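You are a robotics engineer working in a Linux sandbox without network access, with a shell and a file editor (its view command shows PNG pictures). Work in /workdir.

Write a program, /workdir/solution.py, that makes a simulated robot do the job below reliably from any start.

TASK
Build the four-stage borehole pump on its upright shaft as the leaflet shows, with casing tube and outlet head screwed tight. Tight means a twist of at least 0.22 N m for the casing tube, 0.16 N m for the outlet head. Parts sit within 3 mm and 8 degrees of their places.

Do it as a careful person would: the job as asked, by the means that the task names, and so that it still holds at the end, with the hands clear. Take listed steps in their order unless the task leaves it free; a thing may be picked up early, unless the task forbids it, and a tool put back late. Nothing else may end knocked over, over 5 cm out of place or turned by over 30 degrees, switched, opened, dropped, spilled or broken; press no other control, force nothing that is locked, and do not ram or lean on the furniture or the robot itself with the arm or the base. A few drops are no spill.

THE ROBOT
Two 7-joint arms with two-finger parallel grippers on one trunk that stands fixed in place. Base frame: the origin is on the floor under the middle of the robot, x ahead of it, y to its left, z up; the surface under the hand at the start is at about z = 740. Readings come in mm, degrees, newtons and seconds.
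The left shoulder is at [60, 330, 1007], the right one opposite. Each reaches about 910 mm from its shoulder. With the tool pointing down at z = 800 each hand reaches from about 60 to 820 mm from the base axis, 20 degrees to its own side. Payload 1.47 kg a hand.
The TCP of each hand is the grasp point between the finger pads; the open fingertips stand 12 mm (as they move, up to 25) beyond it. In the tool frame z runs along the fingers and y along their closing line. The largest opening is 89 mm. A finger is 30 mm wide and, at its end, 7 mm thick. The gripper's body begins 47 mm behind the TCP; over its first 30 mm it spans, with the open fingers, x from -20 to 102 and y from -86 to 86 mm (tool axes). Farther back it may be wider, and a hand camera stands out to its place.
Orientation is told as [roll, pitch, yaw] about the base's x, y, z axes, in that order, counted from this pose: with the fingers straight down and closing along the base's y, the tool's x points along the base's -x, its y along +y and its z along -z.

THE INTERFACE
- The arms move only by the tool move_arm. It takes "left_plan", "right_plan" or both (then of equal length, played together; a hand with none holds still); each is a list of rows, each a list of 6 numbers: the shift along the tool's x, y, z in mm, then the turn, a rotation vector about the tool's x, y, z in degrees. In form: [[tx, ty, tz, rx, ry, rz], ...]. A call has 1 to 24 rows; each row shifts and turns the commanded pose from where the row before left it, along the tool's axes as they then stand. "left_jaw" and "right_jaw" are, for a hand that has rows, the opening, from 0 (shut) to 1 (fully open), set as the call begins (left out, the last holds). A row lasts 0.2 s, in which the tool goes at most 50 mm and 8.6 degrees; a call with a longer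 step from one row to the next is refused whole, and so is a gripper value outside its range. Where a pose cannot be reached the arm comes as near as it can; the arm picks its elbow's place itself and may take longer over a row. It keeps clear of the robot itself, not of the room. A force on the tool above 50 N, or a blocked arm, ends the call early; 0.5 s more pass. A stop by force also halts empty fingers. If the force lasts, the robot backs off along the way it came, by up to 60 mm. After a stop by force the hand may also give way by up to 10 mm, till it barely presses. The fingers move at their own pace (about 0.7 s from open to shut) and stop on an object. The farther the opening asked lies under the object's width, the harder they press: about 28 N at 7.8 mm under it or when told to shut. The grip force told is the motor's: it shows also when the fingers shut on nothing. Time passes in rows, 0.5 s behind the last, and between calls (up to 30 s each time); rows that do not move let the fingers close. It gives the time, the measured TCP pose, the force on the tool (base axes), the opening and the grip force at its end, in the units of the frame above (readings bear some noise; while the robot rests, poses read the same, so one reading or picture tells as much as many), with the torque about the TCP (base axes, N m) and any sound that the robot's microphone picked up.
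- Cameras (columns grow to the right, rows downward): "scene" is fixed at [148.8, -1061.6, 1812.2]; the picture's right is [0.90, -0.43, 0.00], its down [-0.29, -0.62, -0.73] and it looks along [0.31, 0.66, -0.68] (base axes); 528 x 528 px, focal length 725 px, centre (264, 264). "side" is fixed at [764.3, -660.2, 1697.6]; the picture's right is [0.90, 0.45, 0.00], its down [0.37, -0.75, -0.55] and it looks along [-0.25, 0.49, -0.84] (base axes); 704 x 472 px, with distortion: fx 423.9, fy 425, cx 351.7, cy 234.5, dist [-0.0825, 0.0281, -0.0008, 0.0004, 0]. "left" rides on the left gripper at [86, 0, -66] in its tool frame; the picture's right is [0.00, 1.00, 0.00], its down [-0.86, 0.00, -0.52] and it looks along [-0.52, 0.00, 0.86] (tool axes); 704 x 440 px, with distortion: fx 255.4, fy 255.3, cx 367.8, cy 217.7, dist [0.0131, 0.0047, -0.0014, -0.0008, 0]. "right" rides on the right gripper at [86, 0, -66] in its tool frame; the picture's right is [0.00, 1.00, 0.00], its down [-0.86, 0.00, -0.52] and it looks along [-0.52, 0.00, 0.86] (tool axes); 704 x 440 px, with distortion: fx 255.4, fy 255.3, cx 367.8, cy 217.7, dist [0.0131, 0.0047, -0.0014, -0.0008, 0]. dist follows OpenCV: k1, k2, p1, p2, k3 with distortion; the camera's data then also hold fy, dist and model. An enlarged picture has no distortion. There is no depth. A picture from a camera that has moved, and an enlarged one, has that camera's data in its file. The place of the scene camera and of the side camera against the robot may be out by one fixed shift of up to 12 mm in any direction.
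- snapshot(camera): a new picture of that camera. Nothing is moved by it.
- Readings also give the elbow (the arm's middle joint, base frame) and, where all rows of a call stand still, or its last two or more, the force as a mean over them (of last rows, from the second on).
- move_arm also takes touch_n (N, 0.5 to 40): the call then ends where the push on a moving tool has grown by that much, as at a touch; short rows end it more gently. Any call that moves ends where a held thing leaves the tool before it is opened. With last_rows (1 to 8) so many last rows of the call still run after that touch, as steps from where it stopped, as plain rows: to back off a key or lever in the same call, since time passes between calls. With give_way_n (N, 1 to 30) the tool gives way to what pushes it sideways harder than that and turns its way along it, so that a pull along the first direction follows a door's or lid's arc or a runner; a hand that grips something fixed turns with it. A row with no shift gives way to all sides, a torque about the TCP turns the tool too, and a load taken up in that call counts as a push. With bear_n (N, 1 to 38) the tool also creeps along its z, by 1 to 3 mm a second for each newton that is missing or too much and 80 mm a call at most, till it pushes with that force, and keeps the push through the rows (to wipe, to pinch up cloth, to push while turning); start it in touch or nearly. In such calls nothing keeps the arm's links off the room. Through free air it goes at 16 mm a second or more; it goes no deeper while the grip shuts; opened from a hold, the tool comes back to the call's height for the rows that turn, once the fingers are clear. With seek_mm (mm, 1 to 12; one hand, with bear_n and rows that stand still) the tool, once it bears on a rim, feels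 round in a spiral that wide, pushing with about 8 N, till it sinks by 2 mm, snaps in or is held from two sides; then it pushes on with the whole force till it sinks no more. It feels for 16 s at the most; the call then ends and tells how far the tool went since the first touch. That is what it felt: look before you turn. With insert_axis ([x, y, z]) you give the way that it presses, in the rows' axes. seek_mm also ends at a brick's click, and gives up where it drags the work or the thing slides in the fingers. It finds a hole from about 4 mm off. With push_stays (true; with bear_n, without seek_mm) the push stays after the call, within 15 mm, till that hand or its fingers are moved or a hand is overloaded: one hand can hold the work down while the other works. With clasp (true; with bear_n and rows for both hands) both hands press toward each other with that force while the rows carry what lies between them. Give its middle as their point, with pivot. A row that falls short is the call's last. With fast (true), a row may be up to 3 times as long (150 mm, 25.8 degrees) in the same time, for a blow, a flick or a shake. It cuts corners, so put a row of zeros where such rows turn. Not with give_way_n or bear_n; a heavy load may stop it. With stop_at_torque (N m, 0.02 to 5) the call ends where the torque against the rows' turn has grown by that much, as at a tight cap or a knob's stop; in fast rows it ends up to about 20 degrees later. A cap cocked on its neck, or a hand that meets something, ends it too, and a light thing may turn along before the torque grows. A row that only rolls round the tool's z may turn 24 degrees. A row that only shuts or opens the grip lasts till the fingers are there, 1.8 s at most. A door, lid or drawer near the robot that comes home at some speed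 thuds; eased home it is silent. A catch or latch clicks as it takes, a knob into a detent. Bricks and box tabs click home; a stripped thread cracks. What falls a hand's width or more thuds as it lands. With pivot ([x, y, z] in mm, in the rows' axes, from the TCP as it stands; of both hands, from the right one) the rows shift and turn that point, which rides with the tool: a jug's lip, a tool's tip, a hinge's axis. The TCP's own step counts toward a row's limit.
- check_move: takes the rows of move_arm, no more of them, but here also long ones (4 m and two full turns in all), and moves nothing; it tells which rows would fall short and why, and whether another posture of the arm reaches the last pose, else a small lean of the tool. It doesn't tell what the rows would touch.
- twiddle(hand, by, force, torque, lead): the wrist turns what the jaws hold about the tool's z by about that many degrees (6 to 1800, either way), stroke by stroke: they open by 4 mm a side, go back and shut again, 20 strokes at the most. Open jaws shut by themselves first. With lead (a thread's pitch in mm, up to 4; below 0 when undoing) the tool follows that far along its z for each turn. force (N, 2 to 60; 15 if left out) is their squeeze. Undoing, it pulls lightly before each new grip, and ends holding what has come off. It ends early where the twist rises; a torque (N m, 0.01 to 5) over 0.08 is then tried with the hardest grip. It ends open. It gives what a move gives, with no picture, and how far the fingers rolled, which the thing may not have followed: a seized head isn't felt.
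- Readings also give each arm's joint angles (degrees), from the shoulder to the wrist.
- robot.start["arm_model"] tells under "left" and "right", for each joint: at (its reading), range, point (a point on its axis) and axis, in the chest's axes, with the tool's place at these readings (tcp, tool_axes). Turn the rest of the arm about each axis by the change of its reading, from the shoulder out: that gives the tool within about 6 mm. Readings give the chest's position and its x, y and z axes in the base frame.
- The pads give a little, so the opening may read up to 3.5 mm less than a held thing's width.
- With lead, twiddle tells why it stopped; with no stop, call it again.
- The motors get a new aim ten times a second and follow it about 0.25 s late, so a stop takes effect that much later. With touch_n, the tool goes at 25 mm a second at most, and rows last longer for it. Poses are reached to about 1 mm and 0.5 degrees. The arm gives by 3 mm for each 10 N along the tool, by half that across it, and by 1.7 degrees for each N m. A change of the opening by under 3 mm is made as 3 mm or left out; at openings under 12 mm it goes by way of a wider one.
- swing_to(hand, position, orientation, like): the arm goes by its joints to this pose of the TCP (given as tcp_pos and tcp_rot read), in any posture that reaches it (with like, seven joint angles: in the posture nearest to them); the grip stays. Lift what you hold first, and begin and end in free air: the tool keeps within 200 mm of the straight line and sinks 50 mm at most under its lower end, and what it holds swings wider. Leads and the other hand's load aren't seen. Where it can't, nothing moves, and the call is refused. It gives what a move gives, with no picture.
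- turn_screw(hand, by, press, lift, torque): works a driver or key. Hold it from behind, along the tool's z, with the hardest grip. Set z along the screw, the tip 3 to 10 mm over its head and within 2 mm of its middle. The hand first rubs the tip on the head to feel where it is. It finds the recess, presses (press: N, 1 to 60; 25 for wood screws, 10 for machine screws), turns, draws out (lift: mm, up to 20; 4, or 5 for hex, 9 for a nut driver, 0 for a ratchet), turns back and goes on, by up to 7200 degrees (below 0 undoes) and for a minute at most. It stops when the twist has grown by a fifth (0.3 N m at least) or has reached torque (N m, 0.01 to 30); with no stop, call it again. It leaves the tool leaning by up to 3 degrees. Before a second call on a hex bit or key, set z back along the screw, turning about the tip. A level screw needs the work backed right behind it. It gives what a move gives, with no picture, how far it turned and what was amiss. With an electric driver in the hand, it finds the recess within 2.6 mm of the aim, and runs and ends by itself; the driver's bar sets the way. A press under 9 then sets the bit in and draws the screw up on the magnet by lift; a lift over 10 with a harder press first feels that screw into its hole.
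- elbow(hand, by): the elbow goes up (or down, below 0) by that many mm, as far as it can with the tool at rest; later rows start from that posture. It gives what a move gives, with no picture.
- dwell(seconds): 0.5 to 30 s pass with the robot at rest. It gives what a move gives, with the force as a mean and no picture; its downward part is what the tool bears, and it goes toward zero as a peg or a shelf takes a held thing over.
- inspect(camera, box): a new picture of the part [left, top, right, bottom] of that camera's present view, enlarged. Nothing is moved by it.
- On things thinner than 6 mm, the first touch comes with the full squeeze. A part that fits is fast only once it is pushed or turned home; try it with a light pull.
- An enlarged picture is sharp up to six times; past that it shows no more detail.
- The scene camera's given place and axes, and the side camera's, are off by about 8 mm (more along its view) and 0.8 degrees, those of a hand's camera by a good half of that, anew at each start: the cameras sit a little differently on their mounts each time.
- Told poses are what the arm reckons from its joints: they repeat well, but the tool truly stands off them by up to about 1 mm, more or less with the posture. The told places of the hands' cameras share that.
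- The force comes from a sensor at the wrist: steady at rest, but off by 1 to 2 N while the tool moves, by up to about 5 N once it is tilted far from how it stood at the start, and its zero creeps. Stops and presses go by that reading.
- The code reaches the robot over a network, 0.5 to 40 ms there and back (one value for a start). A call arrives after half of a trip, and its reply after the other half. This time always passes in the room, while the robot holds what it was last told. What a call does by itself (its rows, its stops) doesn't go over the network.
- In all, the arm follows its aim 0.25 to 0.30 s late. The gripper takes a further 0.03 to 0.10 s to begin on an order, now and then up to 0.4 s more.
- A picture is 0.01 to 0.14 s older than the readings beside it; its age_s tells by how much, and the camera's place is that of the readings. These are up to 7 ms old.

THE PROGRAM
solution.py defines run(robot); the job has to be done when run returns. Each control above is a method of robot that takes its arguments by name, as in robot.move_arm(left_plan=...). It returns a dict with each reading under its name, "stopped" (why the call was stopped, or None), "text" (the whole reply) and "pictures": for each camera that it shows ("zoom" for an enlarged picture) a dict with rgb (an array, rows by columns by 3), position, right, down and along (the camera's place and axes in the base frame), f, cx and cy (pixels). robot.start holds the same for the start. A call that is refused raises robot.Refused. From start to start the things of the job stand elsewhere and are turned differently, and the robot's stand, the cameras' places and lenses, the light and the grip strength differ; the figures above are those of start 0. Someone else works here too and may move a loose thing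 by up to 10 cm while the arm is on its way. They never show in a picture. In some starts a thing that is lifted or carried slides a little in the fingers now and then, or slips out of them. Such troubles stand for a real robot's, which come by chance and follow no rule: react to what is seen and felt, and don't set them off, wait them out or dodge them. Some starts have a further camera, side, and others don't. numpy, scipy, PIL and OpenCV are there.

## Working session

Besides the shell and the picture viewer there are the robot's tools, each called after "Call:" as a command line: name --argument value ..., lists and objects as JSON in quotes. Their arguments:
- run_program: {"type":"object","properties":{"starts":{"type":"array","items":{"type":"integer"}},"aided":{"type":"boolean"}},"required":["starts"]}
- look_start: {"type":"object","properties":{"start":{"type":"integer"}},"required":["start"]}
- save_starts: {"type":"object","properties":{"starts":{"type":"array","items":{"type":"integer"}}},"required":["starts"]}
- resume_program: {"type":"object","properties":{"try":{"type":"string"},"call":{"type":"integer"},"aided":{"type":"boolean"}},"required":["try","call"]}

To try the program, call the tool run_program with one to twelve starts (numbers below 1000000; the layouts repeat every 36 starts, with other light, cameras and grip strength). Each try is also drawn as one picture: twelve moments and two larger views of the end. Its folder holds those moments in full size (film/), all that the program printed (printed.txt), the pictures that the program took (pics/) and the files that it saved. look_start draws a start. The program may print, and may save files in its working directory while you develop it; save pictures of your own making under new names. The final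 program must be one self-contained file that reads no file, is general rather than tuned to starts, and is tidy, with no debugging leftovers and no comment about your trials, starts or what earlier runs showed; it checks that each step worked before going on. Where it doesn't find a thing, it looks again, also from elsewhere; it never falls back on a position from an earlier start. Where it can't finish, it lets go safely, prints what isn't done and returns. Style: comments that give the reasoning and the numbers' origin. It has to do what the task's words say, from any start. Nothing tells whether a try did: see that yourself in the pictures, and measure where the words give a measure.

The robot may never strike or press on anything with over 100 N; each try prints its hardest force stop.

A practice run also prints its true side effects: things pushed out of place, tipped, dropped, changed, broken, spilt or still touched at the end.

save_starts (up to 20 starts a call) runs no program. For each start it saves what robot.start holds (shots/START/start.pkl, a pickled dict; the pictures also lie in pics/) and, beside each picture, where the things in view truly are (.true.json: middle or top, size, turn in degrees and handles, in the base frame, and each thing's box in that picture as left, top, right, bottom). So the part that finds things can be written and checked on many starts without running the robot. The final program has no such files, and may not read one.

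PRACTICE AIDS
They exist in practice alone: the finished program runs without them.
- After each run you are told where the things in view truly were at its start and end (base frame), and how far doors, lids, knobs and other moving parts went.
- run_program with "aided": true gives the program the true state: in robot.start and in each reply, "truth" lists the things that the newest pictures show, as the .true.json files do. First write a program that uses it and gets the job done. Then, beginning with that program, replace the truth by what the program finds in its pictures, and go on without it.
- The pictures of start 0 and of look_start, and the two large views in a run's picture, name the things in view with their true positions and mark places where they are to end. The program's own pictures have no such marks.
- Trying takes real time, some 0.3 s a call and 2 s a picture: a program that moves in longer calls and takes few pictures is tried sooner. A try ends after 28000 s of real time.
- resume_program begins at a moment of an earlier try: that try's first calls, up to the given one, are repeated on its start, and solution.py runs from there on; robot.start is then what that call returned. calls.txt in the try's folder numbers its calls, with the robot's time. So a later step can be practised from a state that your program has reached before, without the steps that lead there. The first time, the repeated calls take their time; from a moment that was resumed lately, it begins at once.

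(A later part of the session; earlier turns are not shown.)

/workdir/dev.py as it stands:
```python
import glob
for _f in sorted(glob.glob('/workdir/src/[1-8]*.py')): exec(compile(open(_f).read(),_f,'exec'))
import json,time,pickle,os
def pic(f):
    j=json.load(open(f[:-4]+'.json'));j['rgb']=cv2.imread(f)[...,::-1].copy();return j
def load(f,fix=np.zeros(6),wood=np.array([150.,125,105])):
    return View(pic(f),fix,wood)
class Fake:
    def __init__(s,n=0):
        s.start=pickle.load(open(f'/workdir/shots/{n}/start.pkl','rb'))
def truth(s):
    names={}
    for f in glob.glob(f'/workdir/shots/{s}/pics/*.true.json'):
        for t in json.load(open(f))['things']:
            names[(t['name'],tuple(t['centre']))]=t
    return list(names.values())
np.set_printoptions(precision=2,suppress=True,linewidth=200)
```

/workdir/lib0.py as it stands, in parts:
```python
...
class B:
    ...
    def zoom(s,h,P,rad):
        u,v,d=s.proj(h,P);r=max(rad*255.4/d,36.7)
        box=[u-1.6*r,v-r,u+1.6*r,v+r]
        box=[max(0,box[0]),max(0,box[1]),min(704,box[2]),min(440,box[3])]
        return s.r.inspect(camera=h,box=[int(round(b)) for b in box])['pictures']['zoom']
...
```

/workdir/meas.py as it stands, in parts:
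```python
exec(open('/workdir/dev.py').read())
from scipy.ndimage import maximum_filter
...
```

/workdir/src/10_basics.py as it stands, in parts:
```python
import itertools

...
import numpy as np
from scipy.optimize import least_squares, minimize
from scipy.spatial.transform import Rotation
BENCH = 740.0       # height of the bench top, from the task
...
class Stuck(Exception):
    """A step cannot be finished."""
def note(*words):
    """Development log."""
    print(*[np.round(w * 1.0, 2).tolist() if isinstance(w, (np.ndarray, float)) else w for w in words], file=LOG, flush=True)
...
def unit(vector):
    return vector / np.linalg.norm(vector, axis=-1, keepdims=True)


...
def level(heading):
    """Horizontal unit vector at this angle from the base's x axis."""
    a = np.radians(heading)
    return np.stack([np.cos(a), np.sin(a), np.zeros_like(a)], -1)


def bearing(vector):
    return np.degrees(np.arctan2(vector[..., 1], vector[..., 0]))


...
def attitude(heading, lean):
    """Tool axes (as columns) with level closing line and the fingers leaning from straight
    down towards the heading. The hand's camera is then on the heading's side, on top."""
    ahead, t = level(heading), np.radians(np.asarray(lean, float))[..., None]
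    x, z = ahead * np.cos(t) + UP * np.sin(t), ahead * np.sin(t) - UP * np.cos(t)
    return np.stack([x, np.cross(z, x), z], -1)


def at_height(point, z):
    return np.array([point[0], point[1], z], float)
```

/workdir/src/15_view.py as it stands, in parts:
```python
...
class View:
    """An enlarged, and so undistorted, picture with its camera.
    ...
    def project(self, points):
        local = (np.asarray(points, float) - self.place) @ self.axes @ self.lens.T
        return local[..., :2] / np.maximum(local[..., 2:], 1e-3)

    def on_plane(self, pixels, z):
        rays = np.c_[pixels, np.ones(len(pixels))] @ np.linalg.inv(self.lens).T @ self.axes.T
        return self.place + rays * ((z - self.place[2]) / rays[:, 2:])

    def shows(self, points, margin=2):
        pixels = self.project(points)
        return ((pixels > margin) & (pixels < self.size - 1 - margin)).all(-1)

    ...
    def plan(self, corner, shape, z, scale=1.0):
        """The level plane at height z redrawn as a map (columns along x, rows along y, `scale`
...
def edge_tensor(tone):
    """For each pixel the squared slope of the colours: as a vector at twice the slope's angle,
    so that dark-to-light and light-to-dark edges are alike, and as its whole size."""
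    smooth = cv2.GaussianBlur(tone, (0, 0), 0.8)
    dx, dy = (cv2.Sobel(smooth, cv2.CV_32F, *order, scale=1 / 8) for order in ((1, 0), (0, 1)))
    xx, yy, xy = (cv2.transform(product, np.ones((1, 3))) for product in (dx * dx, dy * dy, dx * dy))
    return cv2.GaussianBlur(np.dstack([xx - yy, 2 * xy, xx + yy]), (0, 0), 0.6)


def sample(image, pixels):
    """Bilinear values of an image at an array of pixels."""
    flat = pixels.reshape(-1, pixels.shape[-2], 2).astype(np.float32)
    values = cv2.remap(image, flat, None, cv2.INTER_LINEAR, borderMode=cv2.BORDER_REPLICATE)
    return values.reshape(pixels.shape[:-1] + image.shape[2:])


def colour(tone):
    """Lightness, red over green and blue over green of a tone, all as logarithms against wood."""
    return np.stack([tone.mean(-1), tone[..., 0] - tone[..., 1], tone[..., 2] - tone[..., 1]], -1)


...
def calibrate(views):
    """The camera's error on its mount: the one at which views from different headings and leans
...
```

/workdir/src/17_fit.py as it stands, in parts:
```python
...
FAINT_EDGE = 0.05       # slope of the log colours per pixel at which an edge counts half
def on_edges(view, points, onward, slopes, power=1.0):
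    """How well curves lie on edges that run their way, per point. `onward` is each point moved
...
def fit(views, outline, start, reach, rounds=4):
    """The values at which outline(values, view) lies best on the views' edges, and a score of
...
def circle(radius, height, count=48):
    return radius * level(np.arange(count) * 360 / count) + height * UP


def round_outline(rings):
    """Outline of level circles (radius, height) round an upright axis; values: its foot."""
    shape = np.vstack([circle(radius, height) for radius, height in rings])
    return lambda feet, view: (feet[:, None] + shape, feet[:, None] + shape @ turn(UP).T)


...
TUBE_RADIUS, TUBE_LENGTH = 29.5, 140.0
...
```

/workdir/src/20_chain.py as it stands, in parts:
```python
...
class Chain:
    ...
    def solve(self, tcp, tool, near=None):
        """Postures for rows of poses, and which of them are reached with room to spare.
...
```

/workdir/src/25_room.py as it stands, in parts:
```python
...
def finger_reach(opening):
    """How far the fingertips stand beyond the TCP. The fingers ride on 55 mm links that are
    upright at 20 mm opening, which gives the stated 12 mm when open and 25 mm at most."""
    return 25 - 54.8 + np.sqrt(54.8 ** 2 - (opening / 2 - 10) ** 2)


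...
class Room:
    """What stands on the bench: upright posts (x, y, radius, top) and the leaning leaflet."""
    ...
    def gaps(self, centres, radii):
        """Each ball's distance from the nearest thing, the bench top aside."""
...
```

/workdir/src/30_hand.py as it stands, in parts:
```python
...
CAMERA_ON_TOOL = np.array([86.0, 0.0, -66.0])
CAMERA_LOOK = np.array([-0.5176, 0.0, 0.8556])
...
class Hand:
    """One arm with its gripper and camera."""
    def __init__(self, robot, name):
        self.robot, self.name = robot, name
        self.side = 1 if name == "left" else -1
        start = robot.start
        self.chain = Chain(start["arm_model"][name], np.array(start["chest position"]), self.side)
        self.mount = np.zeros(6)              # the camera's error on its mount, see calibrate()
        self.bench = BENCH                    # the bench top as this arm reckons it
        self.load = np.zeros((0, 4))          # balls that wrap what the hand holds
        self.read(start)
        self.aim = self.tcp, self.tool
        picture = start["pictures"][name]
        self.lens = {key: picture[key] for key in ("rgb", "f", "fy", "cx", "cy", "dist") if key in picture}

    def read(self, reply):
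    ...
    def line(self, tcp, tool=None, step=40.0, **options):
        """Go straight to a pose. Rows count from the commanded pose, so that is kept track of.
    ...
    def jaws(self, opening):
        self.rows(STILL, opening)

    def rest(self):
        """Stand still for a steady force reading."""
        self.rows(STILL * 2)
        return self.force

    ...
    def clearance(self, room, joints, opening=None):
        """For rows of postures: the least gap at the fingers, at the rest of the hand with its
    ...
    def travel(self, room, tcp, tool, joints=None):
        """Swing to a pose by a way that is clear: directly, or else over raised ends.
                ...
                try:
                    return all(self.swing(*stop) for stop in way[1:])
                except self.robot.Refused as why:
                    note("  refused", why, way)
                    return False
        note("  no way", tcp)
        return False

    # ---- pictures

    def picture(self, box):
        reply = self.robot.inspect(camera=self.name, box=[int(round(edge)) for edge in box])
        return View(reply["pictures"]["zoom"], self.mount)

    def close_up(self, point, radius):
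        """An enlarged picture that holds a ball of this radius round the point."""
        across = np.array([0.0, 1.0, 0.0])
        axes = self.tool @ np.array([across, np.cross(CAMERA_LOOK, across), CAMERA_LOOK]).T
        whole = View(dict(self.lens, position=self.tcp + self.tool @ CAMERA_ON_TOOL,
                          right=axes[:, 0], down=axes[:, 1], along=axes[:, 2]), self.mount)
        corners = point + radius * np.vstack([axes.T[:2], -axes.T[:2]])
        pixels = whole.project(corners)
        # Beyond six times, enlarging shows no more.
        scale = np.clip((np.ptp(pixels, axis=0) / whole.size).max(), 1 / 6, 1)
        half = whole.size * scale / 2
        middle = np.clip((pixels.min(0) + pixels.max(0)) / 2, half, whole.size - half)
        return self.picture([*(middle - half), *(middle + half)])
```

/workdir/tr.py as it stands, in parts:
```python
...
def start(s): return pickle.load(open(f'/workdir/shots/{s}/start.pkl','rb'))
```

```bash
cd /workdir; sed -i 's/^TUBE_RADIUS, TUBE_LENGTH = .*/TUBE_RADIUS, TUBE_LENGTH = 29.5, 138.0/' src/17_fit.py
cat > src/12_parts.py <<'E'


# --------------------------------------------------------------------- parts

# Colours as ranges of lightness, red over green and blue over green, against the wood's.
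WOOD = (-1.0, 0.35), (-0.13, 0.13), (-0.13, 0.15)
BLUE = (-0.6, 0.6), (-1.2, -0.25), (0.25, 1.0)
RED = (-0.7, 0.5), (0.3, 1.3), (-0.3, 0.3)
GREEN = (-0.5, 0.6), (-1.6, -0.35), (-0.7, -0.05)
BRASS = (-0.7, 0.9), (-0.2, 0.35), (-1.0, -0.07)
WHITE = (0.25, 1.2), (-0.25, 0.05), (-0.06, 0.25)
GREY = (0.05, 0.9), (-0.25, 0.05), (0.0, 0.25)
BLACK = (-1.5, -0.1), (-0.25, 0.05), (0.0, 0.25)
SHADE = (-2.5, 0.1), (-0.25, 0.3), (-0.7, 0.25)
SLATE = (-0.7, 0.4), (-0.5, -0.1), (0.1, 0.4)


@dataclass(frozen=True)
class Kind:
    """A kind of round part. Measures are in mm, from pictures; heights count from its foot."""
    name: str
    rings: tuple        # round edges (radius, height) that show from above, the clearest first
    bands: tuple        # (radius, height, colour) of places that tell it from the other kinds
    radius: float
    height: float
    width: float = 0    # across the wall that the fingers hold
    low: float = 0      # the lowest that a finger's corner comes


STRAINER = Kind("strainer ring", ((28.2, 26), (29.5, 26)), ((10, 0, SHADE),), 29.5, 26, 59, 10)
SPACER = Kind("thrust spacer", ((6.2, 11.5), (8.3, 11.5)), ((7.3, 11.5, BRASS), (2, 6, SHADE)), 8.3, 12, 16.5, 2.5)
CUP = Kind("stage cup", ((24.1, 15), (27, 15), (9.5, 3)), ((25.5, 15, BLACK),), 27, 15.5, 54, 4.5)
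IMPELLER = Kind("stage impeller", ((21.5, 7.7), (12, 8), (5.4, 21)), ((17, 8, WHITE),), 21.5, 21, 16.5, 11)
DIFFUSER = Kind("stage diffuser", ((24, 11.3), (27, 11.3), (8.9, 3.8)), ((25.5, 11.3, BLUE),), 27, 11.5, 54, 4)
SLEEVE = Kind("bearing sleeve", ((6, 11), (8.1, 11)), ((7, 11, WHITE), (2, 6, SHADE)), 8.1, 11, 16, 2.5)
SPIDER = Kind("bearing spider", ((24, 18.5), (27, 18.5), (12.5, 14), (8.6, 14)), ((25.5, 18.5, RED),), 27, 18.5, 54, 5)
SEAT = Kind("valve seat", ((24, 12.5), (27, 12.5), (19, 11), (11.8, 7)), ((21, 11, GREY),), 27, 12.5, 54, 4)
POPPET = Kind("poppet", ((17.5, 9.2), (5.5, 21.5)), ((12, 9.2, GREEN),), 17.5, 22, 12, 12)
HEAD = Kind("outlet head", ((12.6, 43.3), (20, 43), (29.8, 17)), ((16.3, 43.3, BRASS), (5, 40, SHADE)), 30, 43.5, 39, 27)
BASE = Kind("pump base", ((24, 60), (26.5, 60)), ((15, 48, BRASS), (50, 8, SLATE)), 62, 60)
TUBE = Kind("casing tube", ((28.2, 138), (29.5, 138)), (), 29.5, 138, 59)

ROUND_KINDS = BASE, HEAD, STRAINER, SPIDER, DIFFUSER, SEAT, CUP, IMPELLER, POPPET, SPACER, SLEEVE


@dataclass(eq=False)
class Thing:
    """A part on the bench."""
    kind: Kind
    foot: np.ndarray
    score: float = 1.0
    heading: float = 0.0                      # of the lying tube's axis
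E
sed -i 's/^import itertools$/import itertools\nfrom dataclasses import dataclass/; s/^from scipy.optimize import least_squares, minimize/from scipy.ndimage import maximum_filter\nfrom scipy.optimize import least_squares/' src/10_basics.py
cat > src/18_find.py <<'E'


# -------------------------------------------------------------- finding things

def within(colours, ranges):
    return ((colours > np.array(ranges)[:, 0]) & (colours < np.array(ranges)[:, 1])).all(-1)


def colour_at(view, points):
    return np.median(colour(sample(view.tone, view.project(points)[None])[0]), 0)


def ring_places(view, kind):
    """Feet of whatever shows rings of the size of this kind's clearest ones, at their height."""
    height = kind.rings[0][1]
    covered = view.on_plane(np.array([[0, 0], [1, 0], [0, 1], [1, 1]]) * view.size, BENCH + height)[:, :2]
    low, high = np.maximum(covered.min(0), FIELD[0]), np.minimum(covered.max(0), FIELD[1])
    if (high - low).min() < 20:
        return []
    tone, seen = view.plan(low, high - low, BENCH + height)
    slopes = edge_tensor(tone)
    slopes *= (seen / (slopes[..., 2] + FAINT_EDGE ** 2))[..., None]
    y, x = np.mgrid[-32:33, -32:33]
    rings = sum(np.exp(-2 * (np.hypot(x, y) - r) ** 2) / r for r, z in kind.rings if abs(z - height) < 1)
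    rings, twice = rings / rings.sum(), 2 * np.arctan2(y, x)
    score = (cv2.filter2D(slopes[..., 0], -1, rings * np.cos(twice))
             + cv2.filter2D(slopes[..., 1], -1, rings * np.sin(twice)))
    rows, columns = np.nonzero((score > 0.45) & (score == maximum_filter(score, 15)))
    return [at_height(low + place, BENCH) for place in zip(columns, rows)]


def likeness(view, kind, foot):
    """How well the view shows this kind of part standing there: about 0.7 to 1 for the real one."""
    if not all(within(colour_at(view, foot + circle(r, z)), ranges) for r, z, ranges in kind.bands):
        return 0.0
    return on_edges(view, *round_outline(kind.rings)(foot[None], view), view.slopes).mean()


def find_round_things(views, kinds=ROUND_KINDS):
    """The round parts that stand on the bench in these views."""
    sightings = []
    for kind, view in itertools.product(kinds, views):
        for foot in ring_places(view, kind):
            # Wood all round tells a part from a picture on the leaflet or a bolt on the base.
            if kind is BASE or within(colour_at(view, foot + circle(kind.radius + 7, 0)), WOOD):
                sightings.append(Thing(kind, foot, likeness(view, kind, foot)))
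    things = []
    # Large parts go first, since their hubs and holes can look like small parts.
    for sighting in sorted(sightings, key=lambda s: (s.kind.radius < 10, -s.score)):
        if sighting.score > 0.55 and all(
                np.linalg.norm(sighting.foot - other.foot) > sighting.kind.radius + other.kind.radius - 6
                for other in things):
            things.append(sighting)
    return things


def colour_map(views, ranges, z=BENCH):
    """On a map of the field with 2 mm cells, the share of the views that show this colour."""
    plans = [view.plan(FIELD[0], (FIELD[1] - FIELD[0]) / 2, z, 2.0) for view in views]
    votes = sum(within(colour(tone), ranges) & seen for tone, seen in plans)
    return votes / np.maximum(sum(seen for _, seen in plans), 1)


def patches(mask, fill, least):
    """The connected patches of such a map as lists of points, the largest first. Gaps under
    `fill` mm are closed, and what is narrower than `least` mm is left out."""
    mask = mask.astype(np.uint8)
    for operation, size in ((cv2.MORPH_CLOSE, fill), (cv2.MORPH_OPEN, least)):
        mask = cv2.morphologyEx(mask, operation, cv2.getStructuringElement(cv2.MORPH_ELLIPSE, (size // 4 * 2 + 1,) * 2))
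    count, labels = cv2.connectedComponents(mask)
    return sorted((FIELD[0] + 2.0 * np.argwhere(labels.T == label) for label in range(1, count)), key=len, reverse=True)


def find_leaflet(views):
    """The middle of the leaflet's foot and the heading in which it leans away, or None. On a map
    of the bench its paper begins at its foot, in every view from in front."""
    paper = [points for points in patches(colour_map(views, WHITE) > 0.3, 10, 60) if points[:, 0].min() > 600]
    if not paper:
        return None
    points = np.vstack(paper)

    def front(heading):
        depth = points @ level(heading)[:2]
        return points[depth < depth.min() + 12]
    heading = max(np.arange(-40.0, 40.0, 0.5), key=lambda heading: len(front(heading)))
    along = front(heading) @ level(heading + 90)[:2]
    foot = (points @ level(heading)[:2]).min() * level(heading) + (along.min() + along.max()) / 2 * level(heading + 90)
    return at_height(foot, BENCH), heading


def find_lying_tube(views, room):
    """The tube on its side, or None. Its bright streak says about where; its edges say the rest.
    `room` holds the other things, which may be as bright."""
    middle_height = BENCH + TUBE_RADIUS
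    found = []
    for view in views:
        for points in patches(colour_map([view], STEEL, middle_height + 20) > 0.5, 6, 10)[:5]:
            middle = at_height(points.mean(0), middle_height)
            if 120 < len(points) < 2500 and room.gaps(at_height(middle, BENCH + 1), 0) > 15:
                direction = np.linalg.eigh(np.cov(points.T))[1][:, 1]
                found.append((len(points), middle, bearing(direction)))
    tubes = []
    for _, middle, heading in sorted(found, key=lambda streak: -streak[0])[:4]:
        showing = [view for view in views if view.shows(middle, 30)]
        if showing:
            rough, _ = fit(showing, lying_tube_outline, (*middle[:2], heading), (30, 30, 15), 1)
            tubes.append(fit_lying_tube(showing, rough, 10))
    return max((tube for tube in tubes if tube.score > 0.3), key=lambda tube: tube.score, default=None)


def fit_lying_tube(views, guess, reach):
    (x, y, heading), score = fit(views, lying_tube_outline, guess, (reach, reach, reach * 0.6))
    return Thing(TUBE, np.array([x, y, BENCH]), score, heading)
E
sed -i 's/^SLATE = .*/&\nSTEEL = (0.15, 1.5), (-0.3, 0.0), (0.0, 0.3)/' src/12_parts.py
cat > /tmp/a.py <<'E'
exec(open('/workdir/dev.py').read())
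from collections import Counter
cal=pickle.load(open('cal012.pkl','rb'))
for s in (0,2,3,5,6,9,11,13):
    t=time.time()
    Z=sorted(glob.glob(f'runs/012_start{s}/pics/*zoom.png'))[:12]
    V=[load(f,*cal[s,i//6]) for i,f in enumerate(Z)]
    T=find_round_things(V);t1=time.time()-t
    c=Counter(t.kind.name for t in T)
    print(s,len(T),{k.name:c[k.name] for k in ROUND_KINDS if c[k.name]!=(4 if 'stage' in k.name else 1)},'low',[(t.kind.name,round(t.score,2)) for t in T if t.score<.75])
    err=[]
    for tt in truth(s):
        d,b=min((np.hypot(*(t.foot[:2]-tt['centre'][:2])),t.kind.name) for t in T)
        if d>2.5 or b[-4:]!=tt['name'][-4:]: print('   miss',tt['name'],tt['centre'],d,b)
    L=find_leaflet(V)
    room=Room([(*t.foot[:2],t.kind.radius,740+t.kind.height) for t in T],L)
    tube=find_lying_tube(V,room)
    print('   base',[t.foot for t in T if t.kind is BASE],'leaflet',L,'tube',tube and (tube.foot,tube.heading,tube.score),round(t1,1),round(time.time()-t,1))
    print('   tray',[(p.mean(0),len(p)) for p in patches(colour_map(V,RED,760)>.5,20,60)])
E
python /tmp/a.py
```

```text
0 20 {'strainer ring': 4, 'valve seat': 0, 'stage cup': 2} low [('stage cup', np.float64(0.75)), ('strainer ring', np.float64(0.72))]
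   miss stage cup [636.0, 167.0, 748.0] 6.893005863153982 strainer ring
   miss stage cup [665.0, 263.0, 748.0] 10.02167784449764 strainer ring
   base [array([566.  , -58.94, 740.  ])] leaflet (array([830.87,  -7.9 , 740.  ]), np.float64(-0.5)) tube (array([ 550.35, -446.77,  740.  ]), np.float64(55.21147245514687), np.float64(0.42993769582012764)) 7.7 8.5
   tray [(array([ 592.27, -585.28]), 3899)]
2 20 {'strainer ring': 5, 'valve seat': 0, 'stage cup': 1} low [('stage cup', np.float64(0.74)), ('strainer ring', np.float64(0.7))]
   miss stage cup [553.0, 355.0, 748.0] 11.588235208565948 strainer ring
   miss stage diffuser [397.0, -114.0, 746.0] 2.5076758396683028 stage diffuser
   miss stage cup [360.0, 263.0, 748.0] 11.962777946833713 strainer ring
   miss stage cup [464.0, 147.0, 748.0] 3.3442139568573452 stage cup
   miss stage cup [611.0, 445.0, 748.0] 7.857383803822522 strainer ring
   miss stage impeller [781.0, -27.0, 750.0] 2.7974945227662515 stage impeller
   base [array([565.  ,  90.35, 740.  ])] leaflet (array([830., 140., 740.]), np.float64(0.0)) tube (array([ 609.15, -305.29,  740.  ]), np.float64(134.53519645601543), np.float64(0.5768328067450585)) 7.4 8.7
   tray [(array([ 575.26, -463.48]), 3754)]
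3 20 {'strainer ring': 3, 'valve seat': 0, 'stage cup': 3} low [('stage cup', np.float64(0.69))]
   miss stage cup [641.0, 245.0, 748.0] 9.243816132675466 strainer ring
   base [array([566.  ,  90.42, 740.  ])] leaflet (array([835.11, 125.19, 740.  ]), np.float64(-1.0)) tube (array([ 584.  , -292.62,  740.  ]), np.float64(46.810325255514265), np.float64(0.7253829715176104)) 6.7 7.8
   tray [(array([ 575.71, -464.69]), 3897)]
5 20 {'strainer ring': 4, 'stage cup': 1} low [('valve seat', np.float64(0.74)), ('stage cup', np.float64(0.74))]
   miss strainer ring [685.0, 22.0, 753.0] 3.496161995098606 strainer ring
   miss stage cup [651.0, 202.0, 748.0] 11.81930701054236 strainer ring
   miss stage cup [682.0, 110.0, 748.0] 11.412494038734788 strainer ring
   miss stage cup [838.0, 336.0, 748.0] 12.845162363453241 strainer ring
   miss bearing spider [469.0, 353.0, 749.0] 3.111769773721939 bearing spider
   base [array([566.  ,  37.76, 740.  ])] leaflet (array([831.41,  76.1 , 740.  ]), np.float64(-0.5)) tube (array([ 618.92, -350.04,  740.  ]), np.float64(144.2750472466768), np.float64(0.5956796880865928)) 6.7 7.8
   tray [(array([ 577.81, -514.98]), 3776)]
6 20 {'strainer ring': 4, 'valve seat': 0, 'stage cup': 2} low [('stage cup', np.float64(0.74)), ('strainer ring', np.float64(0.73))]
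   miss strainer ring [646.0, 156.0, 753.0] 2.6317836973209614 strainer ring
   miss stage impeller [511.0, 132.0, 750.0] 2.782831478987926 stage impeller
   miss stage cup [765.0, -135.0, 748.0] 10.849585592415975 strainer ring
   miss stage cup [462.0, 230.0, 748.0] 8.898620899045087 strainer ring
   miss stage cup [748.0, 299.0, 748.0] 2.639938343542937 stage cup
   base [array([566.  , -59.71, 740.  ])] leaflet (array([830.5,  -7.1, 740. ]), np.float64(0.5)) tube (array([ 467.54, -468.45,  740.  ]), np.float64(106.83646934361555), np.float64(0.6952581016558451)) 6.6 7.4
   tray [(array([ 574.92, -596.46]), 2858)]
9 20 {'strainer ring': 2, 'valve seat': 0} low []
   base [array([565.  , -60.67, 740.  ])] leaflet (array([830., -56., 740.]), np.float64(0.0)) tube (array([ 729.09, -251.37,  740.  ]), np.float64(-179.13483345601466), np.float64(0.6979700330717402)) 6.4 7.5
   tray [(array([ 575.82, -597.26]), 2985)]
11 20 {'strainer ring': 3, 'bearing spider': 0, 'valve seat': 0} low [('strainer ring', np.float64(0.74)), ('stage cup', np.float64(0.73))]
   miss stage cup [499.0, 366.0, 748.0] 3.025672654857505 stage cup
   miss bearing spider [781.0, 220.0, 749.0] 7.865486063039683 strainer ring
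   base [array([614.  ,  37.95, 740.  ])] leaflet (array([866.19, 137.72, 740.  ]), np.float64(-3.5)) tube (array([441.49, -92.  , 740.  ]), np.float64(118.74248617164196), np.float64(0.5938304768858994)) 6.8 7.8
   tray [(array([ 623.08, -516.81]), 3957)]
13 21 {'strainer ring': 3, 'valve seat': 0, 'stage cup': 3, 'thrust spacer': 2} low [('stage cup', np.float64(0.73)), ('stage cup', np.float64(0.72)), ('thrust spacer', np.float64(0.56))]
   miss stage cup [420.0, 31.0, 748.0] 3.6311817183234325 stage cup
   miss stage cup [572.0, -124.0, 748.0] 3.4147845903061858 stage cup
   miss stage cup [508.0, 331.0, 748.0] 13.5005218400785 strainer ring
   base [array([565.  , -11.13, 740.  ])] leaflet (array([ 773.64, -146.08,  740.  ]), np.float64(-10.5)) tube (array([ 740.34, -444.61,  740.  ]), np.float64(62.05548972109663), np.float64(0.5209696356297827)) 6.6 7.3
   tray [(array([ 575.88, -568.8 ]), 3879)]
```

```bash
cd /workdir; python - <<'E'
s=open('src/18_find.py').read()
s=s.replace('''                sightings.append(Thing(kind, foot, likeness(view, kind, foot)))
''','''                if likeness(view, kind, foot) > 0.5:
                    sightings.append(confirm(views, kind, foot))
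''')
s=s.replace('''def find_round_things(''','''def confirm(views, kind, foot):
    """The part at its best place near there, scored by all views that show the place. A ring at
    another height fits in one view only. The worst third is left out, for something may hide it."""
    top = circle(kind.rings[0][0], kind.rings[0][1], 8)
    views = [view for view in views if view.shows(foot + top).all()] or views
    foot, _ = fit(views, round_outline(kind.rings), foot, (1.5, 1.5, 0), 1)
    scores = sorted(likeness(view, kind, foot) for view in views)
    return Thing(kind, foot, np.mean(scores[len(scores) // 3:]))


def find_round_things(''')
open('src/18_find.py','w').write(s)
s=open('src/12_parts.py').read()
s=s.replace("((10, 0, SHADE),), 29.5","((28.85, 26, THIN_STEEL), (18, 0, SHADE)), 29.5")
s=s.replace("STEEL = (0.15, 1.5), (-0.3, 0.0), (0.0, 0.3)","STEEL = (0.15, 1.5), (-0.3, 0.0), (0.0, 0.3)\nTHIN_STEEL = (-0.3, 1.5), (-0.3, 0.02), (0.02, 0.3)")
open('src/12_parts.py','w').write(s)
s=open('/tmp/a.py').read()
s=s.replace("    L=find_leaflet","    E=np.array([min((t.foot[:2]-tt['centre'][:2] for t in T),key=np.linalg.norm) for tt in truth(s)]);print('   err',E.mean(0),E.std(0))\n    L=find_leaflet")
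s=s.replace("    print('   base'","    if 0:print('   base'").replace("    print('   tray'","    if 0:print('   tray'").replace("'low',","round(t1),'low',").replace("round(t.score,2))","round(float(t.score),2))")
open('/tmp/a.py','w').write(s)
E
python /tmp/a.py
```

```text
0 20 {'valve seat': 0, 'stage impeller': 5} 8 low [('stage cup', 0.75), ('stage cup', 0.72), ('stage impeller', 0.69), ('stage cup', 0.66)]
   miss stage cup [337.0, 139.0, 748.0] 3.076500455524546 stage cup
   err [ 0.8  -0.02] [0.67 0.65]
2 20 {'valve seat': 0, 'stage impeller': 5} 8 low [('stage impeller', 0.74), ('stage cup', 0.73), ('stage cup', 0.73), ('stage cup', 0.7), ('stage impeller', 0.68), ('stage cup', 0.66), ('stage impeller', 0.6), ('bearing sleeve', 0.63)]
   miss stage cup [611.0, 445.0, 748.0] 2.857671740679478 stage cup
   err [-0.58  0.06] [1.13 1.  ]
3 20 {'valve seat': 0, 'stage impeller': 5} 8 low [('stage cup', 0.73), ('stage cup', 0.71), ('stage cup', 0.71), ('stage impeller', 0.64)]
   err [0.11 0.61] [0.92 0.54]
5 20 {'valve seat': 0, 'stage impeller': 5} 7 low [('stage cup', 0.71), ('stage cup', 0.69), ('stage impeller', 0.64)]
   err [ 0.29 -1.07] [0.61 0.8 ]
6 20 {'valve seat': 0, 'stage impeller': 5} 8 low [('stage cup', 0.73), ('stage cup', 0.7), ('stage cup', 0.69), ('stage impeller', 0.64)]
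   miss strainer ring [646.0, 156.0, 753.0] 2.659351358380523 strainer ring
   miss stage impeller [511.0, 132.0, 750.0] 2.6122803172361126 stage impeller
   miss stage cup [748.0, 299.0, 748.0] 3.001729342801101 stage cup
   err [ 0.9  -0.59] [0.82 0.9 ]
9 19 {'valve seat': 0} 7 low [('stage cup', 0.74), ('stage cup', 0.67)]
   err [-0.61  0.03] [0.24 0.71]
11 20 {'valve seat': 0, 'stage impeller': 5} 8 low [('stage cup', 0.73), ('stage impeller', 0.64)]
   err [-0.79 -0.82] [0.65 0.53]
13 19 {'valve seat': 0, 'stage cup': 3, 'stage impeller': 5} 7 low [('stage cup', 0.75), ('stage cup', 0.73), ('stage impeller', 0.67)]
   miss stage cup [420.0, 31.0, 748.0] 150.4958701521525 pump base
   err [ 8.44 -3.72] [35.13  9.91]
```

```bash
cd /workdir; cat > /tmp/b.py <<'E'
exec(open('/workdir/dev.py').read())
cal=pickle.load(open('cal012.pkl','rb'))
for s,kind,p in ((0,SEAT,(720.6,42.5)),(13,CUP,(420,31))):
    Z=sorted(glob.glob(f'runs/012_start{s}/pics/*zoom.png'))[:12]
    V=[load(f,*cal[s,i//6]) for i,f in enumerate(Z)]
    f0=at_height(p,740)
    for i,v in enumerate(V):
        if v.shows(f0):
            f,sc=fit([v],round_outline(kind.rings),f0,(3,3,0))
            print(i,f,round(sc,2),[np.round(q-f,1) for q in ring_places(v,kind) if np.linalg.norm(q-f)<10],[colour_at(v,f+circle(r,z)) for r,z in ((25.5,12.5),(21,11),(15,8))],colour_at(v,f+circle(34,0)))
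E
python /tmp/b.py
```

```text
3 [719.86  42.87 740.  ] 0.97 [array([-0.2, -0.2,  0. ])] [array([ 0.42, -0.13,  0.14], dtype=float32), array([-0.39, -0.15,  0.14], dtype=float32), array([ 0.25, -0.14,  0.14], dtype=float32)] [-0.05 -0.02  0.03]
4 [719.41  43.17 740.  ] 0.97 [array([-0.4, -0.4,  0. ])] [array([ 0.41, -0.13,  0.13], dtype=float32), array([-0.3 , -0.15,  0.15], dtype=float32), array([ 0.34, -0.14,  0.14], dtype=float32)] [-0.09 -0.    0.01]
9 [720.19  42.87 740.  ] 0.96 [array([0. , 0.4, 0. ])] [array([ 0.35, -0.12,  0.12], dtype=float32), array([-0.24, -0.13,  0.13], dtype=float32), array([ 0.21, -0.12,  0.13], dtype=float32)] [-0.18  0.02 -0.  ]
10 [720.27  42.87 740.  ] 0.96 [array([-0.3,  0.5,  0. ])] [array([ 0.3 , -0.12,  0.12], dtype=float32), array([-0.31, -0.13,  0.13], dtype=float32), array([ 0.21, -0.12,  0.13], dtype=float32)] [-0.23  0.02 -0.01]
0 [421.89  27.41 740.  ] 0.17 [] [array([-0.49, -0.02,  0.05], dtype=float32), array([-0.16, -0.02,  0.06], dtype=float32), array([-0.1 , -0.1 ,  0.12], dtype=float32)] [-0.13 -0.01  0.03]
5 [420.48  29.78 740.  ] 0.76 [array([-0.5, -2.4,  0. ])] [array([ 0.02, -0.11,  0.12], dtype=float32), array([-0.29, -0.13,  0.14], dtype=float32), array([-0.02, -0.13,  0.14], dtype=float32)] [ 0.01 -0.03  0.04]
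6 [419.44  30.41 740.  ] 0.37 [] [array([-0.89, -0.06,  0.1 ], dtype=float32), array([-0.64, -0.08,  0.12], dtype=float32), array([-0.67, -0.09,  0.11], dtype=float32)] [-0.26  0.01  0.  ]
10 [422.56  31.11 740.  ] 0.38 [array([ 0.4, -0. ,  0. ])] [array([-0.58, -0.06,  0.08], dtype=float32), array([-0.19, -0.1 ,  0.12], dtype=float32), array([-0.14, -0.11,  0.12], dtype=float32)] [-0.11 -0.02  0.04]
11 [420.26  33.11 740.  ] 0.7 [array([-0.3,  0.6,  0. ])] [array([-0.74, -0.08,  0.1 ], dtype=float32), array([-0.3 , -0.11,  0.12], dtype=float32), array([-0.18, -0.11,  0.12], dtype=float32)] [-0.13 -0.01  0.03]
```

```bash
cd /workdir; python - <<'E'
s=open('src/18_find.py').read()
s=s.replace("scores[len(scores) // 3:]","scores[-2:]").replace("scored by all views that show the place. A ring at\n    another height fits in one view only. The worst third is left out, for something may hide it.","scored by the two best views of the place: a ring\n    at another height fits in one view only, and in the others something may hide the part.")
open('src/18_find.py','w').write(s)
s=open('src/12_parts.py').read()
s=s.replace("((21, 11, GREY),)","((25.5, 12.5, GREY), (15, 9, GREY))").replace("((17, 8, WHITE),)","((15, 8, WHITE), (19.5, 8, WHITE))")
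s=s.replace("BLACK = (-1.5, -0.1)","BLACK = (-1.8, 0.2)").replace("GREY = (0.05, 0.9)","GREY = (-0.1, 0.9)")
open('src/12_parts.py','w').write(s)
s=open('src/15_view.py').read()
s=s.replace("    smooth = cv2.GaussianBlur(tone, (0, 0), 0.8)\n","    # The wood's grain and shadows are mostly in lightness, so changes of hue weigh more.\n    smooth = cv2.GaussianBlur(colour(tone) * np.float32([1.5, 2, 2]), (0, 0), 0.8)\n")
open('src/15_view.py','w').write(s)
E
sed -i "s/    if 0:print('   base'.*/    print('   tube',tube and (tube.foot,round(tube.heading),round(float(tube.score),2)))/" /tmp/a.py; python /tmp/a.py
```

```text
0 20 {} 8 low [('stage cup', 0.7)]
   miss stage cup [337.0, 139.0, 748.0] 2.59130373612256 stage cup
   err [0.79 0.04] [0.54 0.58]
   tube (array([ 550.35, -446.77,  740.  ]), 55, 0.42)
2 20 {} 8 low [('stage cup', 0.74), ('stage cup', 0.73), ('stage impeller', 0.67)]
   err [-0.79 -0.04] [0.72 1.03]
   tube (array([ 609.15, -305.29,  740.  ]), 135, 0.59)
3 20 {} 8 low []
   err [0.14 0.59] [0.88 0.54]
   tube (array([ 584.  , -292.62,  740.  ]), 47, 0.72)
5 20 {} 8 low [('stage cup', 0.72)]
   err [ 0.28 -1.05] [0.63 0.81]
   tube (array([ 618.92, -350.04,  740.  ]), 144, 0.59)
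6 20 {} 8 low []
   miss strainer ring [646.0, 156.0, 753.0] 2.659351358380523 strainer ring
   miss stage impeller [511.0, 132.0, 750.0] 2.6122803172361126 stage impeller
   miss stage cup [748.0, 299.0, 748.0] 2.5559704553280786 stage cup
   err [ 0.93 -0.59] [0.74 0.86]
   tube (array([ 467.54, -468.45,  740.  ]), 107, 0.66)
9 20 {} 8 low [('stage cup', 0.75)]
   err [-0.66  0.17] [0.32 0.69]
   tube (array([ 729.09, -251.37,  740.  ]), -179, 0.69)
11 20 {} 8 low []
   err [-0.84 -0.75] [0.72 0.46]
   tube (array([441.49, -92.05, 740.  ]), 119, 0.6)
13 20 {} 9 low [('stage cup', 0.75)]
   err [-0.57 -1.3 ] [0.47 0.49]
   tube (array([ 740.34, -444.61,  740.  ]), 62, 0.52)
```

```bash
cd /workdir; python - <<'E'
s=open('src/30_hand.py').read()
s=s.replace('''        self.bench = BENCH                    # the bench top as this arm reckons it
''','''        self.wood = np.median(start["pictures"][name]["rgb"], (0, 1))
''')
s=s.replace('''        picture = start["pictures"][name]
        self.lens = {key: picture[key] for key in ("rgb", "f", "fy", "cx", "cy", "dist") if key in picture}
''','''        self.camera = start["pictures"][name]
''')
a=s.index("    # ---- pictures")
s=s[:a]+'''    # ---- pictures

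    def pixels(self, points):
        """Roughly where the camera now sees these points; the lens distorts little."""
        across = np.array([0.0, 1.0, 0.0])
        axes = self.tool @ np.column_stack([across, np.cross(CAMERA_LOOK, across), CAMERA_LOOK])
        local = (points - self.tcp - self.tool @ CAMERA_ON_TOOL) @ axes - self.mount[:3]
        return local[..., :2] / local[..., 2:] * self.camera["f"] + [self.camera["cx"], self.camera["cy"]]

    def picture(self, box):
        reply = self.robot.inspect(camera=self.name, box=[int(round(edge)) for edge in box])
        return reply["pictures"]["zoom"]

    def wide_picture(self):
        """The middle of the camera's view, down to the fingertips."""
        middle, tips = self.pixels(self.tcp + self.tool @ [FINGER_HALF_WIDTH, 0, finger_reach(self.opening)])
        return self.picture([middle - 220, 0, middle + 220, tips - 6])

    def wide_view(self):
        return View(self.wide_picture(), self.mount, self.wood)

    def close_up(self, point, radius):
        """An enlarged picture that holds a ball of this radius round the point."""
        size = np.array(self.camera["rgb"].shape[1::-1])
        ray = unit(point - self.tcp - self.tool @ CAMERA_ON_TOOL)
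        across = np.array([self.tool[:, 1], unit(np.cross(ray, self.tool[:, 1]))])
        pixels = self.pixels(point + radius * np.vstack([across, -across]))
        # Beyond six times, enlarging shows no more.
        half = size / 2 * np.clip((np.ptp(pixels, axis=0) / size).max(), 1 / 6, 1)
        middle = np.clip((pixels.min(0) + pixels.max(0)) / 2, half, size - half)
        note("  picture", self.name, point, radius)
        return View(self.picture([*(middle - half), *(middle + half)]), self.mount, self.wood)
'''
open('src/30_hand.py','w').write(s)
E
cat > src/40_bench.py <<'E'


# ------------------------------------------------------------ the bench's map

SHAFT_TOP, SHAFT_RADIUS = 157.0, 6.0

# Places of the right hand's camera (x, y, z, heading, lean) for the first look round; the left
# hand's are their mirror image. They see every spot twice or more, lie well above all that stands
# on the bench, and differ enough in heading, lean and height to tell the camera's mount.
SURVEY = ((430, -420, 1130, -30, 10), (740, -400, 1120, -20, 16), (560, -300, 1060, 80, 16),
          (720, -150, 1120, 10, 22), (560, -80, 1180, -50, 25), (430, -150, 1130, 20, 16))
SECOND_SURVEY = ((400, -280, 1080, 10, 16), (600, -470, 1080, -40, 16), (800, -330, 1100, 0, 25),
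                 (660, -250, 1060, 40, 16), (680, 0, 1080, 30, 22), (440, 0, 1080, 50, 16))


class Bench:
    """What is known of the things on the bench, kept up to date by looking."""

    def __init__(self, hands):
        self.hands = hands
        self.things = []                      # loose parts
        self.axis = None                      # foot of the pump's axis
        self.stack_top = BASE.height          # of what is built so far
        self.leaflet = None
        self.clutter = np.zeros((0, 2))       # points of the tray

    def room(self, without=None, pump=True):
        """The obstacles; until the pump is found, all is taken to be as tall as its shaft."""
        if self.axis is None:
            return Room([(600, 0, 2000, BENCH + SHAFT_TOP)])
        posts = [(x, y, 3, BENCH + 35) for x, y in self.clutter]
        for thing in self.things:
            if thing is without:
                continue
            if thing.kind is TUBE and thing.heading is not None:
                middles = thing.foot + np.outer(np.linspace(-54, 54, 5), level(thing.heading))
                posts += [(x, y, 33, BENCH + 2 * TUBE_RADIUS) for x, y, _ in middles]
            else:
                posts.append((*thing.foot[:2], thing.kind.radius, BENCH + thing.kind.height))
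        if pump:
            # Plate with its bolts, flange, what is built on it, and shaft.
            posts += [(*self.axis[:2], radius, BENCH + top) for radius, top in
                      ((62, 10), (32, 22), (30, self.stack_top), (SHAFT_RADIUS, SHAFT_TOP))]
            posts += [(*(self.axis + 66 * level(angle))[:2], 18, BENCH + 14) for angle in self.bolts]
        return Room(posts, self.leaflet)

    def park(self, hand):
        """Take the hand up and aside, out of the other one's way."""
        place = np.array([380.0, hand.side * 450.0, 1100.0])
        if np.linalg.norm(hand.tcp - place) > 10 and not hand.travel(self.room(), place, attitude(hand.side * 20, 15)):
            raise Stuck(f"the {hand.name} hand cannot be taken aside")

    def make_way_for(self, hand):
        self.park(next(other for other in self.hands if other is not hand))

    def tour(self, hand, places):
        """Pictures from these places of the camera."""
        self.make_way_for(hand)
        hand.jaws(FULL_OPENING)
        pictures = []
        for x, y, z, heading, lean in places:
            tool = attitude(-hand.side * heading, lean)
            if hand.travel(self.room(), np.array([x, -hand.side * y, z]) - tool @ CAMERA_ON_TOOL, tool):
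                pictures.append(hand.wide_picture())
        return pictures

    def first_look(self):
        """Calibrate the hands' cameras and map the bench."""
        views = []
        for hand in self.hands:
            pictures = []
            for places in (SURVEY, SECOND_SURVEY):
                pictures += self.tour(hand, places)
                hand.wood = np.median(np.vstack([picture["rgb"].reshape(-1, 3) for picture in pictures]), 0)
                own = [View(picture, np.zeros(6), hand.wood) for picture in pictures]
                hand.mount, error = calibrate(own)
                note("calibrated", hand.name, hand.mount, error, hand.wood)
                if error < 0.6:
                    break
            else:
                raise Stuck(f"the {hand.name} hand's camera cannot be calibrated")
            views += own
        self.map_all(views)

    def map_all(self, views):
        things = find_round_things(views)
        base = next((thing for thing in things if thing.kind is BASE), None)
        self.axis = base.foot
        self.things = [thing for thing in things if thing.kind is not BASE]
        self.leaflet = find_leaflet(views)
        # The plate is square, with a bolt in each corner.
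        white = sum(within(colour(sample(view.tone, view.project(self.axis + circle(68, 12, 360))[None])[0]), WHITE)
                    * view.shows(self.axis + circle(68, 12, 360)) for view in views)
        self.bolts = np.angle(white @ np.exp(4j * np.radians(np.arange(360))), deg=True) / 4 + np.arange(0, 360, 90)
        for tray in patches(colour_map(views, RED, BENCH + 20) > 0.5, 20, 70):
            outline = cv2.convexHull(tray.astype(np.float32))[:, 0]
            for a, b in zip(outline, np.roll(outline, 1, 0)):
                self.clutter = np.vstack([self.clutter, np.linspace(a, b, int(np.linalg.norm(b - a) / 12) + 1, endpoint=False)])
        tube = find_lying_tube(views, self.room())
        if tube:
            self.things.append(tube)
        note("map", self.axis, self.leaflet, self.bolts)
        for t in self.things: note("   ", t.kind.name, t.foot, t.score, t.heading)

    def update(self, view):
        """Bring the map up to date with a view: someone may have moved a part."""
        for found in find_round_things([view], ROUND_KINDS[1:]):
            if np.linalg.norm(found.foot - self.axis) < 50:
                continue
            known = min(self.things, key=lambda thing: np.linalg.norm(thing.foot - found.foot))
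            if np.linalg.norm(known.foot - found.foot) < 8 and known.kind is found.kind:
                known.foot = found.foot
            else:
                note("  new", found.kind.name, found.foot, found.score)
E
sed -i 's/    heading: float = 0.0 .*/    heading: float = None                     # of the tube'"'"'s axis while it lies on its side/' src/12_parts.py
cat > src/50_parts.py <<'E'


# ------------------------------------------------- picking and placing parts

# With the fingers leaning by 31 degrees the hand's camera looks straight down, and the shaft
# passes between gripper body and camera, so that a part can be carried all the way home.
LEAN = 31.0
HEX_APOTHEM, TIP_APOTHEM = 5.2, 3.4


def grip_pose(kind, foot, heading, lean):
    """Where the hand holds a part that stands at `foot`: by the lower corners of the pads,
    3 mm behind the part's middle, so that they cover its wall from there up."""
    tool = attitude(heading, lean)
    corner = foot + kind.low * UP - 3 * level(heading)
    return corner - tool @ [-FINGER_HALF_WIDTH, 0, finger_reach(kind.width)], tool


def posture_cost(joints):
    """Grows as the elbow folds up or stretches out and as the wrist twists."""
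    return (np.maximum(joints[:, 3] - 140, 0) / 10) ** 2 + (np.maximum(60 - joints[:, 3], 0) / 15) ** 2 \
        + (joints[:, 4] / 80) ** 2 + (joints[:, 6] / 120) ** 2


def shortage(gaps, wanted):
    """Cost of the gaps at fingers, hand and arm; steep where one is much less than wanted."""
    return sum(30 * (np.maximum(want - gap, 0) / want) ** 2 for gap, want in zip(gaps, wanted))


@dataclass
class Grasp:
    cost: float
    hand: Hand
    thing: Thing
    heading: float
    lean: float
    opening: float


def plan_grasps(bench, thing, leans=(LEAN, 27, 35)):
    """Ways to take the thing, the best first."""
    kind, room, grasps = thing.kind, bench.room(without=thing), []
    headings, leans = (values.ravel() for values in np.meshgrid(np.arange(-180.0, 180, 7.5), leans))
    for hand in bench.hands:
        joints, reached = hand.chain.solve(*grip_pose(kind, thing.foot, headings, leans))
        for play in (16, 9):
            gaps = hand.clearance(room, joints, kind.width + play)
            costs = posture_cost(joints) + shortage(gaps, (7, 18, 30)) + np.abs(leans - LEAN) / 4 + (16 - play) / 3
            grasps += [Grasp(costs[i], hand, thing, headings[i], leans[i], kind.width + play)
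                       for i in np.flatnonzero(reached & (np.min(gaps, 0) > 0))]
    return sorted(grasps, key=lambda grasp: grasp.cost)
E
cat > /tmp/a.py <<'E'
exec(open('/workdir/dev.py').read())
cal=pickle.load(open('cal012.pkl','rb'))
for s in (0,2,3,5,6,9,11,13):
    Z=sorted(glob.glob(f'runs/012_start{s}/pics/*zoom.png'))[:12]
    V=[load(f,*cal[s,i//6]) for i,f in enumerate(Z)]
    f=Fake(s);B=Bench([Hand(f,'right'),Hand(f,'left')]);B.map_all(V)
    pickle.dump((B.things,B.axis,B.leaflet,B.bolts,B.clutter),open(f'/tmp/map{s}.pkl','wb')) if 0 else 0
    t0=time.time();o=[]
    for t in B.things:
        if t.kind is TUBE: continue
        G=plan_grasps(B,t)
        if not G: print('  NONE',t.kind.name,t.foot);continue
        g=G[0]
        if g.cost>1.5:
            j,ok=g.hand.chain.solve(*grip_pose(t.kind,t.foot,g.heading,g.lean))
            print('  ',t.kind.name,t.foot[:2],g.hand.name,g.heading,g.lean,g.opening-t.kind.width,round(g.cost,1),len(G),j[0].round(),np.ravel(g.hand.clearance(B.room(t),j,g.opening)).round())
    print(s,B.axis,B.bolts[0],len(B.clutter),time.time()-t0)
E
python /tmp/a.py
```

```text
0 [565.5  -59.01 740.  ] -44.9916565923324 53 2.3437931537628174
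  NONE bearing sleeve [636.01 112.51 740.  ]
2 [565.    91.85 740.  ] 42.13173653932594 51 2.070155143737793
   thrust spacer [496.    78.21] right 7.5 35.0 9.0 22.3 12 [ 90.  42. -43. 123.   0.   1.  53.] [  1.  19. 125.]
3 [565.    90.92 740.  ] -42.64507424051668 50 2.119068145751953
   thrust spacer [485.   94.3] right -22.5 35.0 16.0 2.9 82 [ 71.  39. -20. 104. -38.  38. 109.] [  6.  19. 166.]
5 [565.5   38.14 740.  ] -42.636917840218594 52 2.1640334129333496
6 [565.5  -59.64 740.  ] 44.86682278639502 48 2.1133198738098145
9 [564.   -60.17 740.  ] -44.98177160350151 48 2.161318778991699
11 [614.77  38.8  740.  ] -43.786314818796804 51 2.1068055629730225
  NONE stage diffuser [ 774.22 -207.89  740.  ]
  NONE stage diffuser [ 809.72 -309.39  740.  ]
  NONE bearing sleeve [638.73 -28.7  740.  ]
13 [565.   -11.06 740.  ] -43.228522056674436 50 2.160202741622925
```

```bash
cd /workdir; python - <<'E'
s=open('src/18_find.py').read()
a=s.index("def find_leaflet");b=s.index("def find_lying_tube")
s=s[:a]+'''def find_leaflet(views):
    """The middle of the leaflet's foot and the heading in which it leans away, or None. On a map
    of the bench, its paper begins along its foot in every view from in front."""
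    paper = patches(colour_map(views, WHITE) > 0.3, 10, 60)
    if not paper or len(paper[0]) < 3000:
        return None

    def sharpest_start(heading):
        depths = np.sort(paper[0] @ level(heading)[:2])
        lines = np.arange(depths[0], depths[-1], 1.0)
        before, at, behind = (np.searchsorted(depths, lines + offset) for offset in (-10, 0, 10))
        rise = behind - 2 * at + before
        return rise.max(), lines[rise.argmax()], heading
    _, depth, heading = max(sharpest_start(heading) for heading in np.arange(-30.0, 30.0, 0.5))
    along = paper[0][np.abs(paper[0] @ level(heading)[:2] - depth - 10) < 10] @ level(heading + 90)[:2]
    return depth * level(heading) + np.median(along) * level(heading + 90) + BENCH * UP, heading


'''+s[b:]
open('src/18_find.py','w').write(s)
E
cat > /tmp/b.py <<'E'
exec(open('/workdir/dev.py').read())
cal=pickle.load(open('cal012.pkl','rb'))
ims=[]
for s in (0,2,3,5,6,9,11,13):
    Z=sorted(glob.glob(f'runs/012_start{s}/pics/*zoom.png'))[:12]
    V=[load(f,*cal[s,i//6]) for i,f in enumerate(Z)]
    L=find_leaflet(V);print(s,L)
    m=cv2.cvtColor((colour_map(V,WHITE)*255).astype(np.uint8),cv2.COLOR_GRAY2BGR)
    e=[((L[0]+k*210*level(L[1]+90))[:2]-FIELD[0])/2 for k in (-1,1)]
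    cv2.line(m,tuple(e[0].astype(int).tolist()),tuple(e[1].astype(int).tolist()),(0,0,255),1);ims.append(m[100:,130:])
cv2.imwrite('v/a.png',np.hstack(ims))
E
python /tmp/b.py
```

```text
0 (array([831.  ,   6.15, 740.  ]), np.float64(-0.5))
2 (array([830., 156., 740.]), np.float64(0.0))
3 (array([836.94, 152.02, 740.  ]), np.float64(-0.5))
5 (array([831.38,  73.08, 740.  ]), np.float64(-0.5))
6 (array([829.95,  55.87, 740.  ]), np.float64(0.5))
9 (array([830., -11., 740.]), np.float64(0.0))
11 (array([867.25, 140.35, 740.  ]), np.float64(-3.0))
13 (array([829.85,  41.96, 740.  ]), np.float64(0.5))
```

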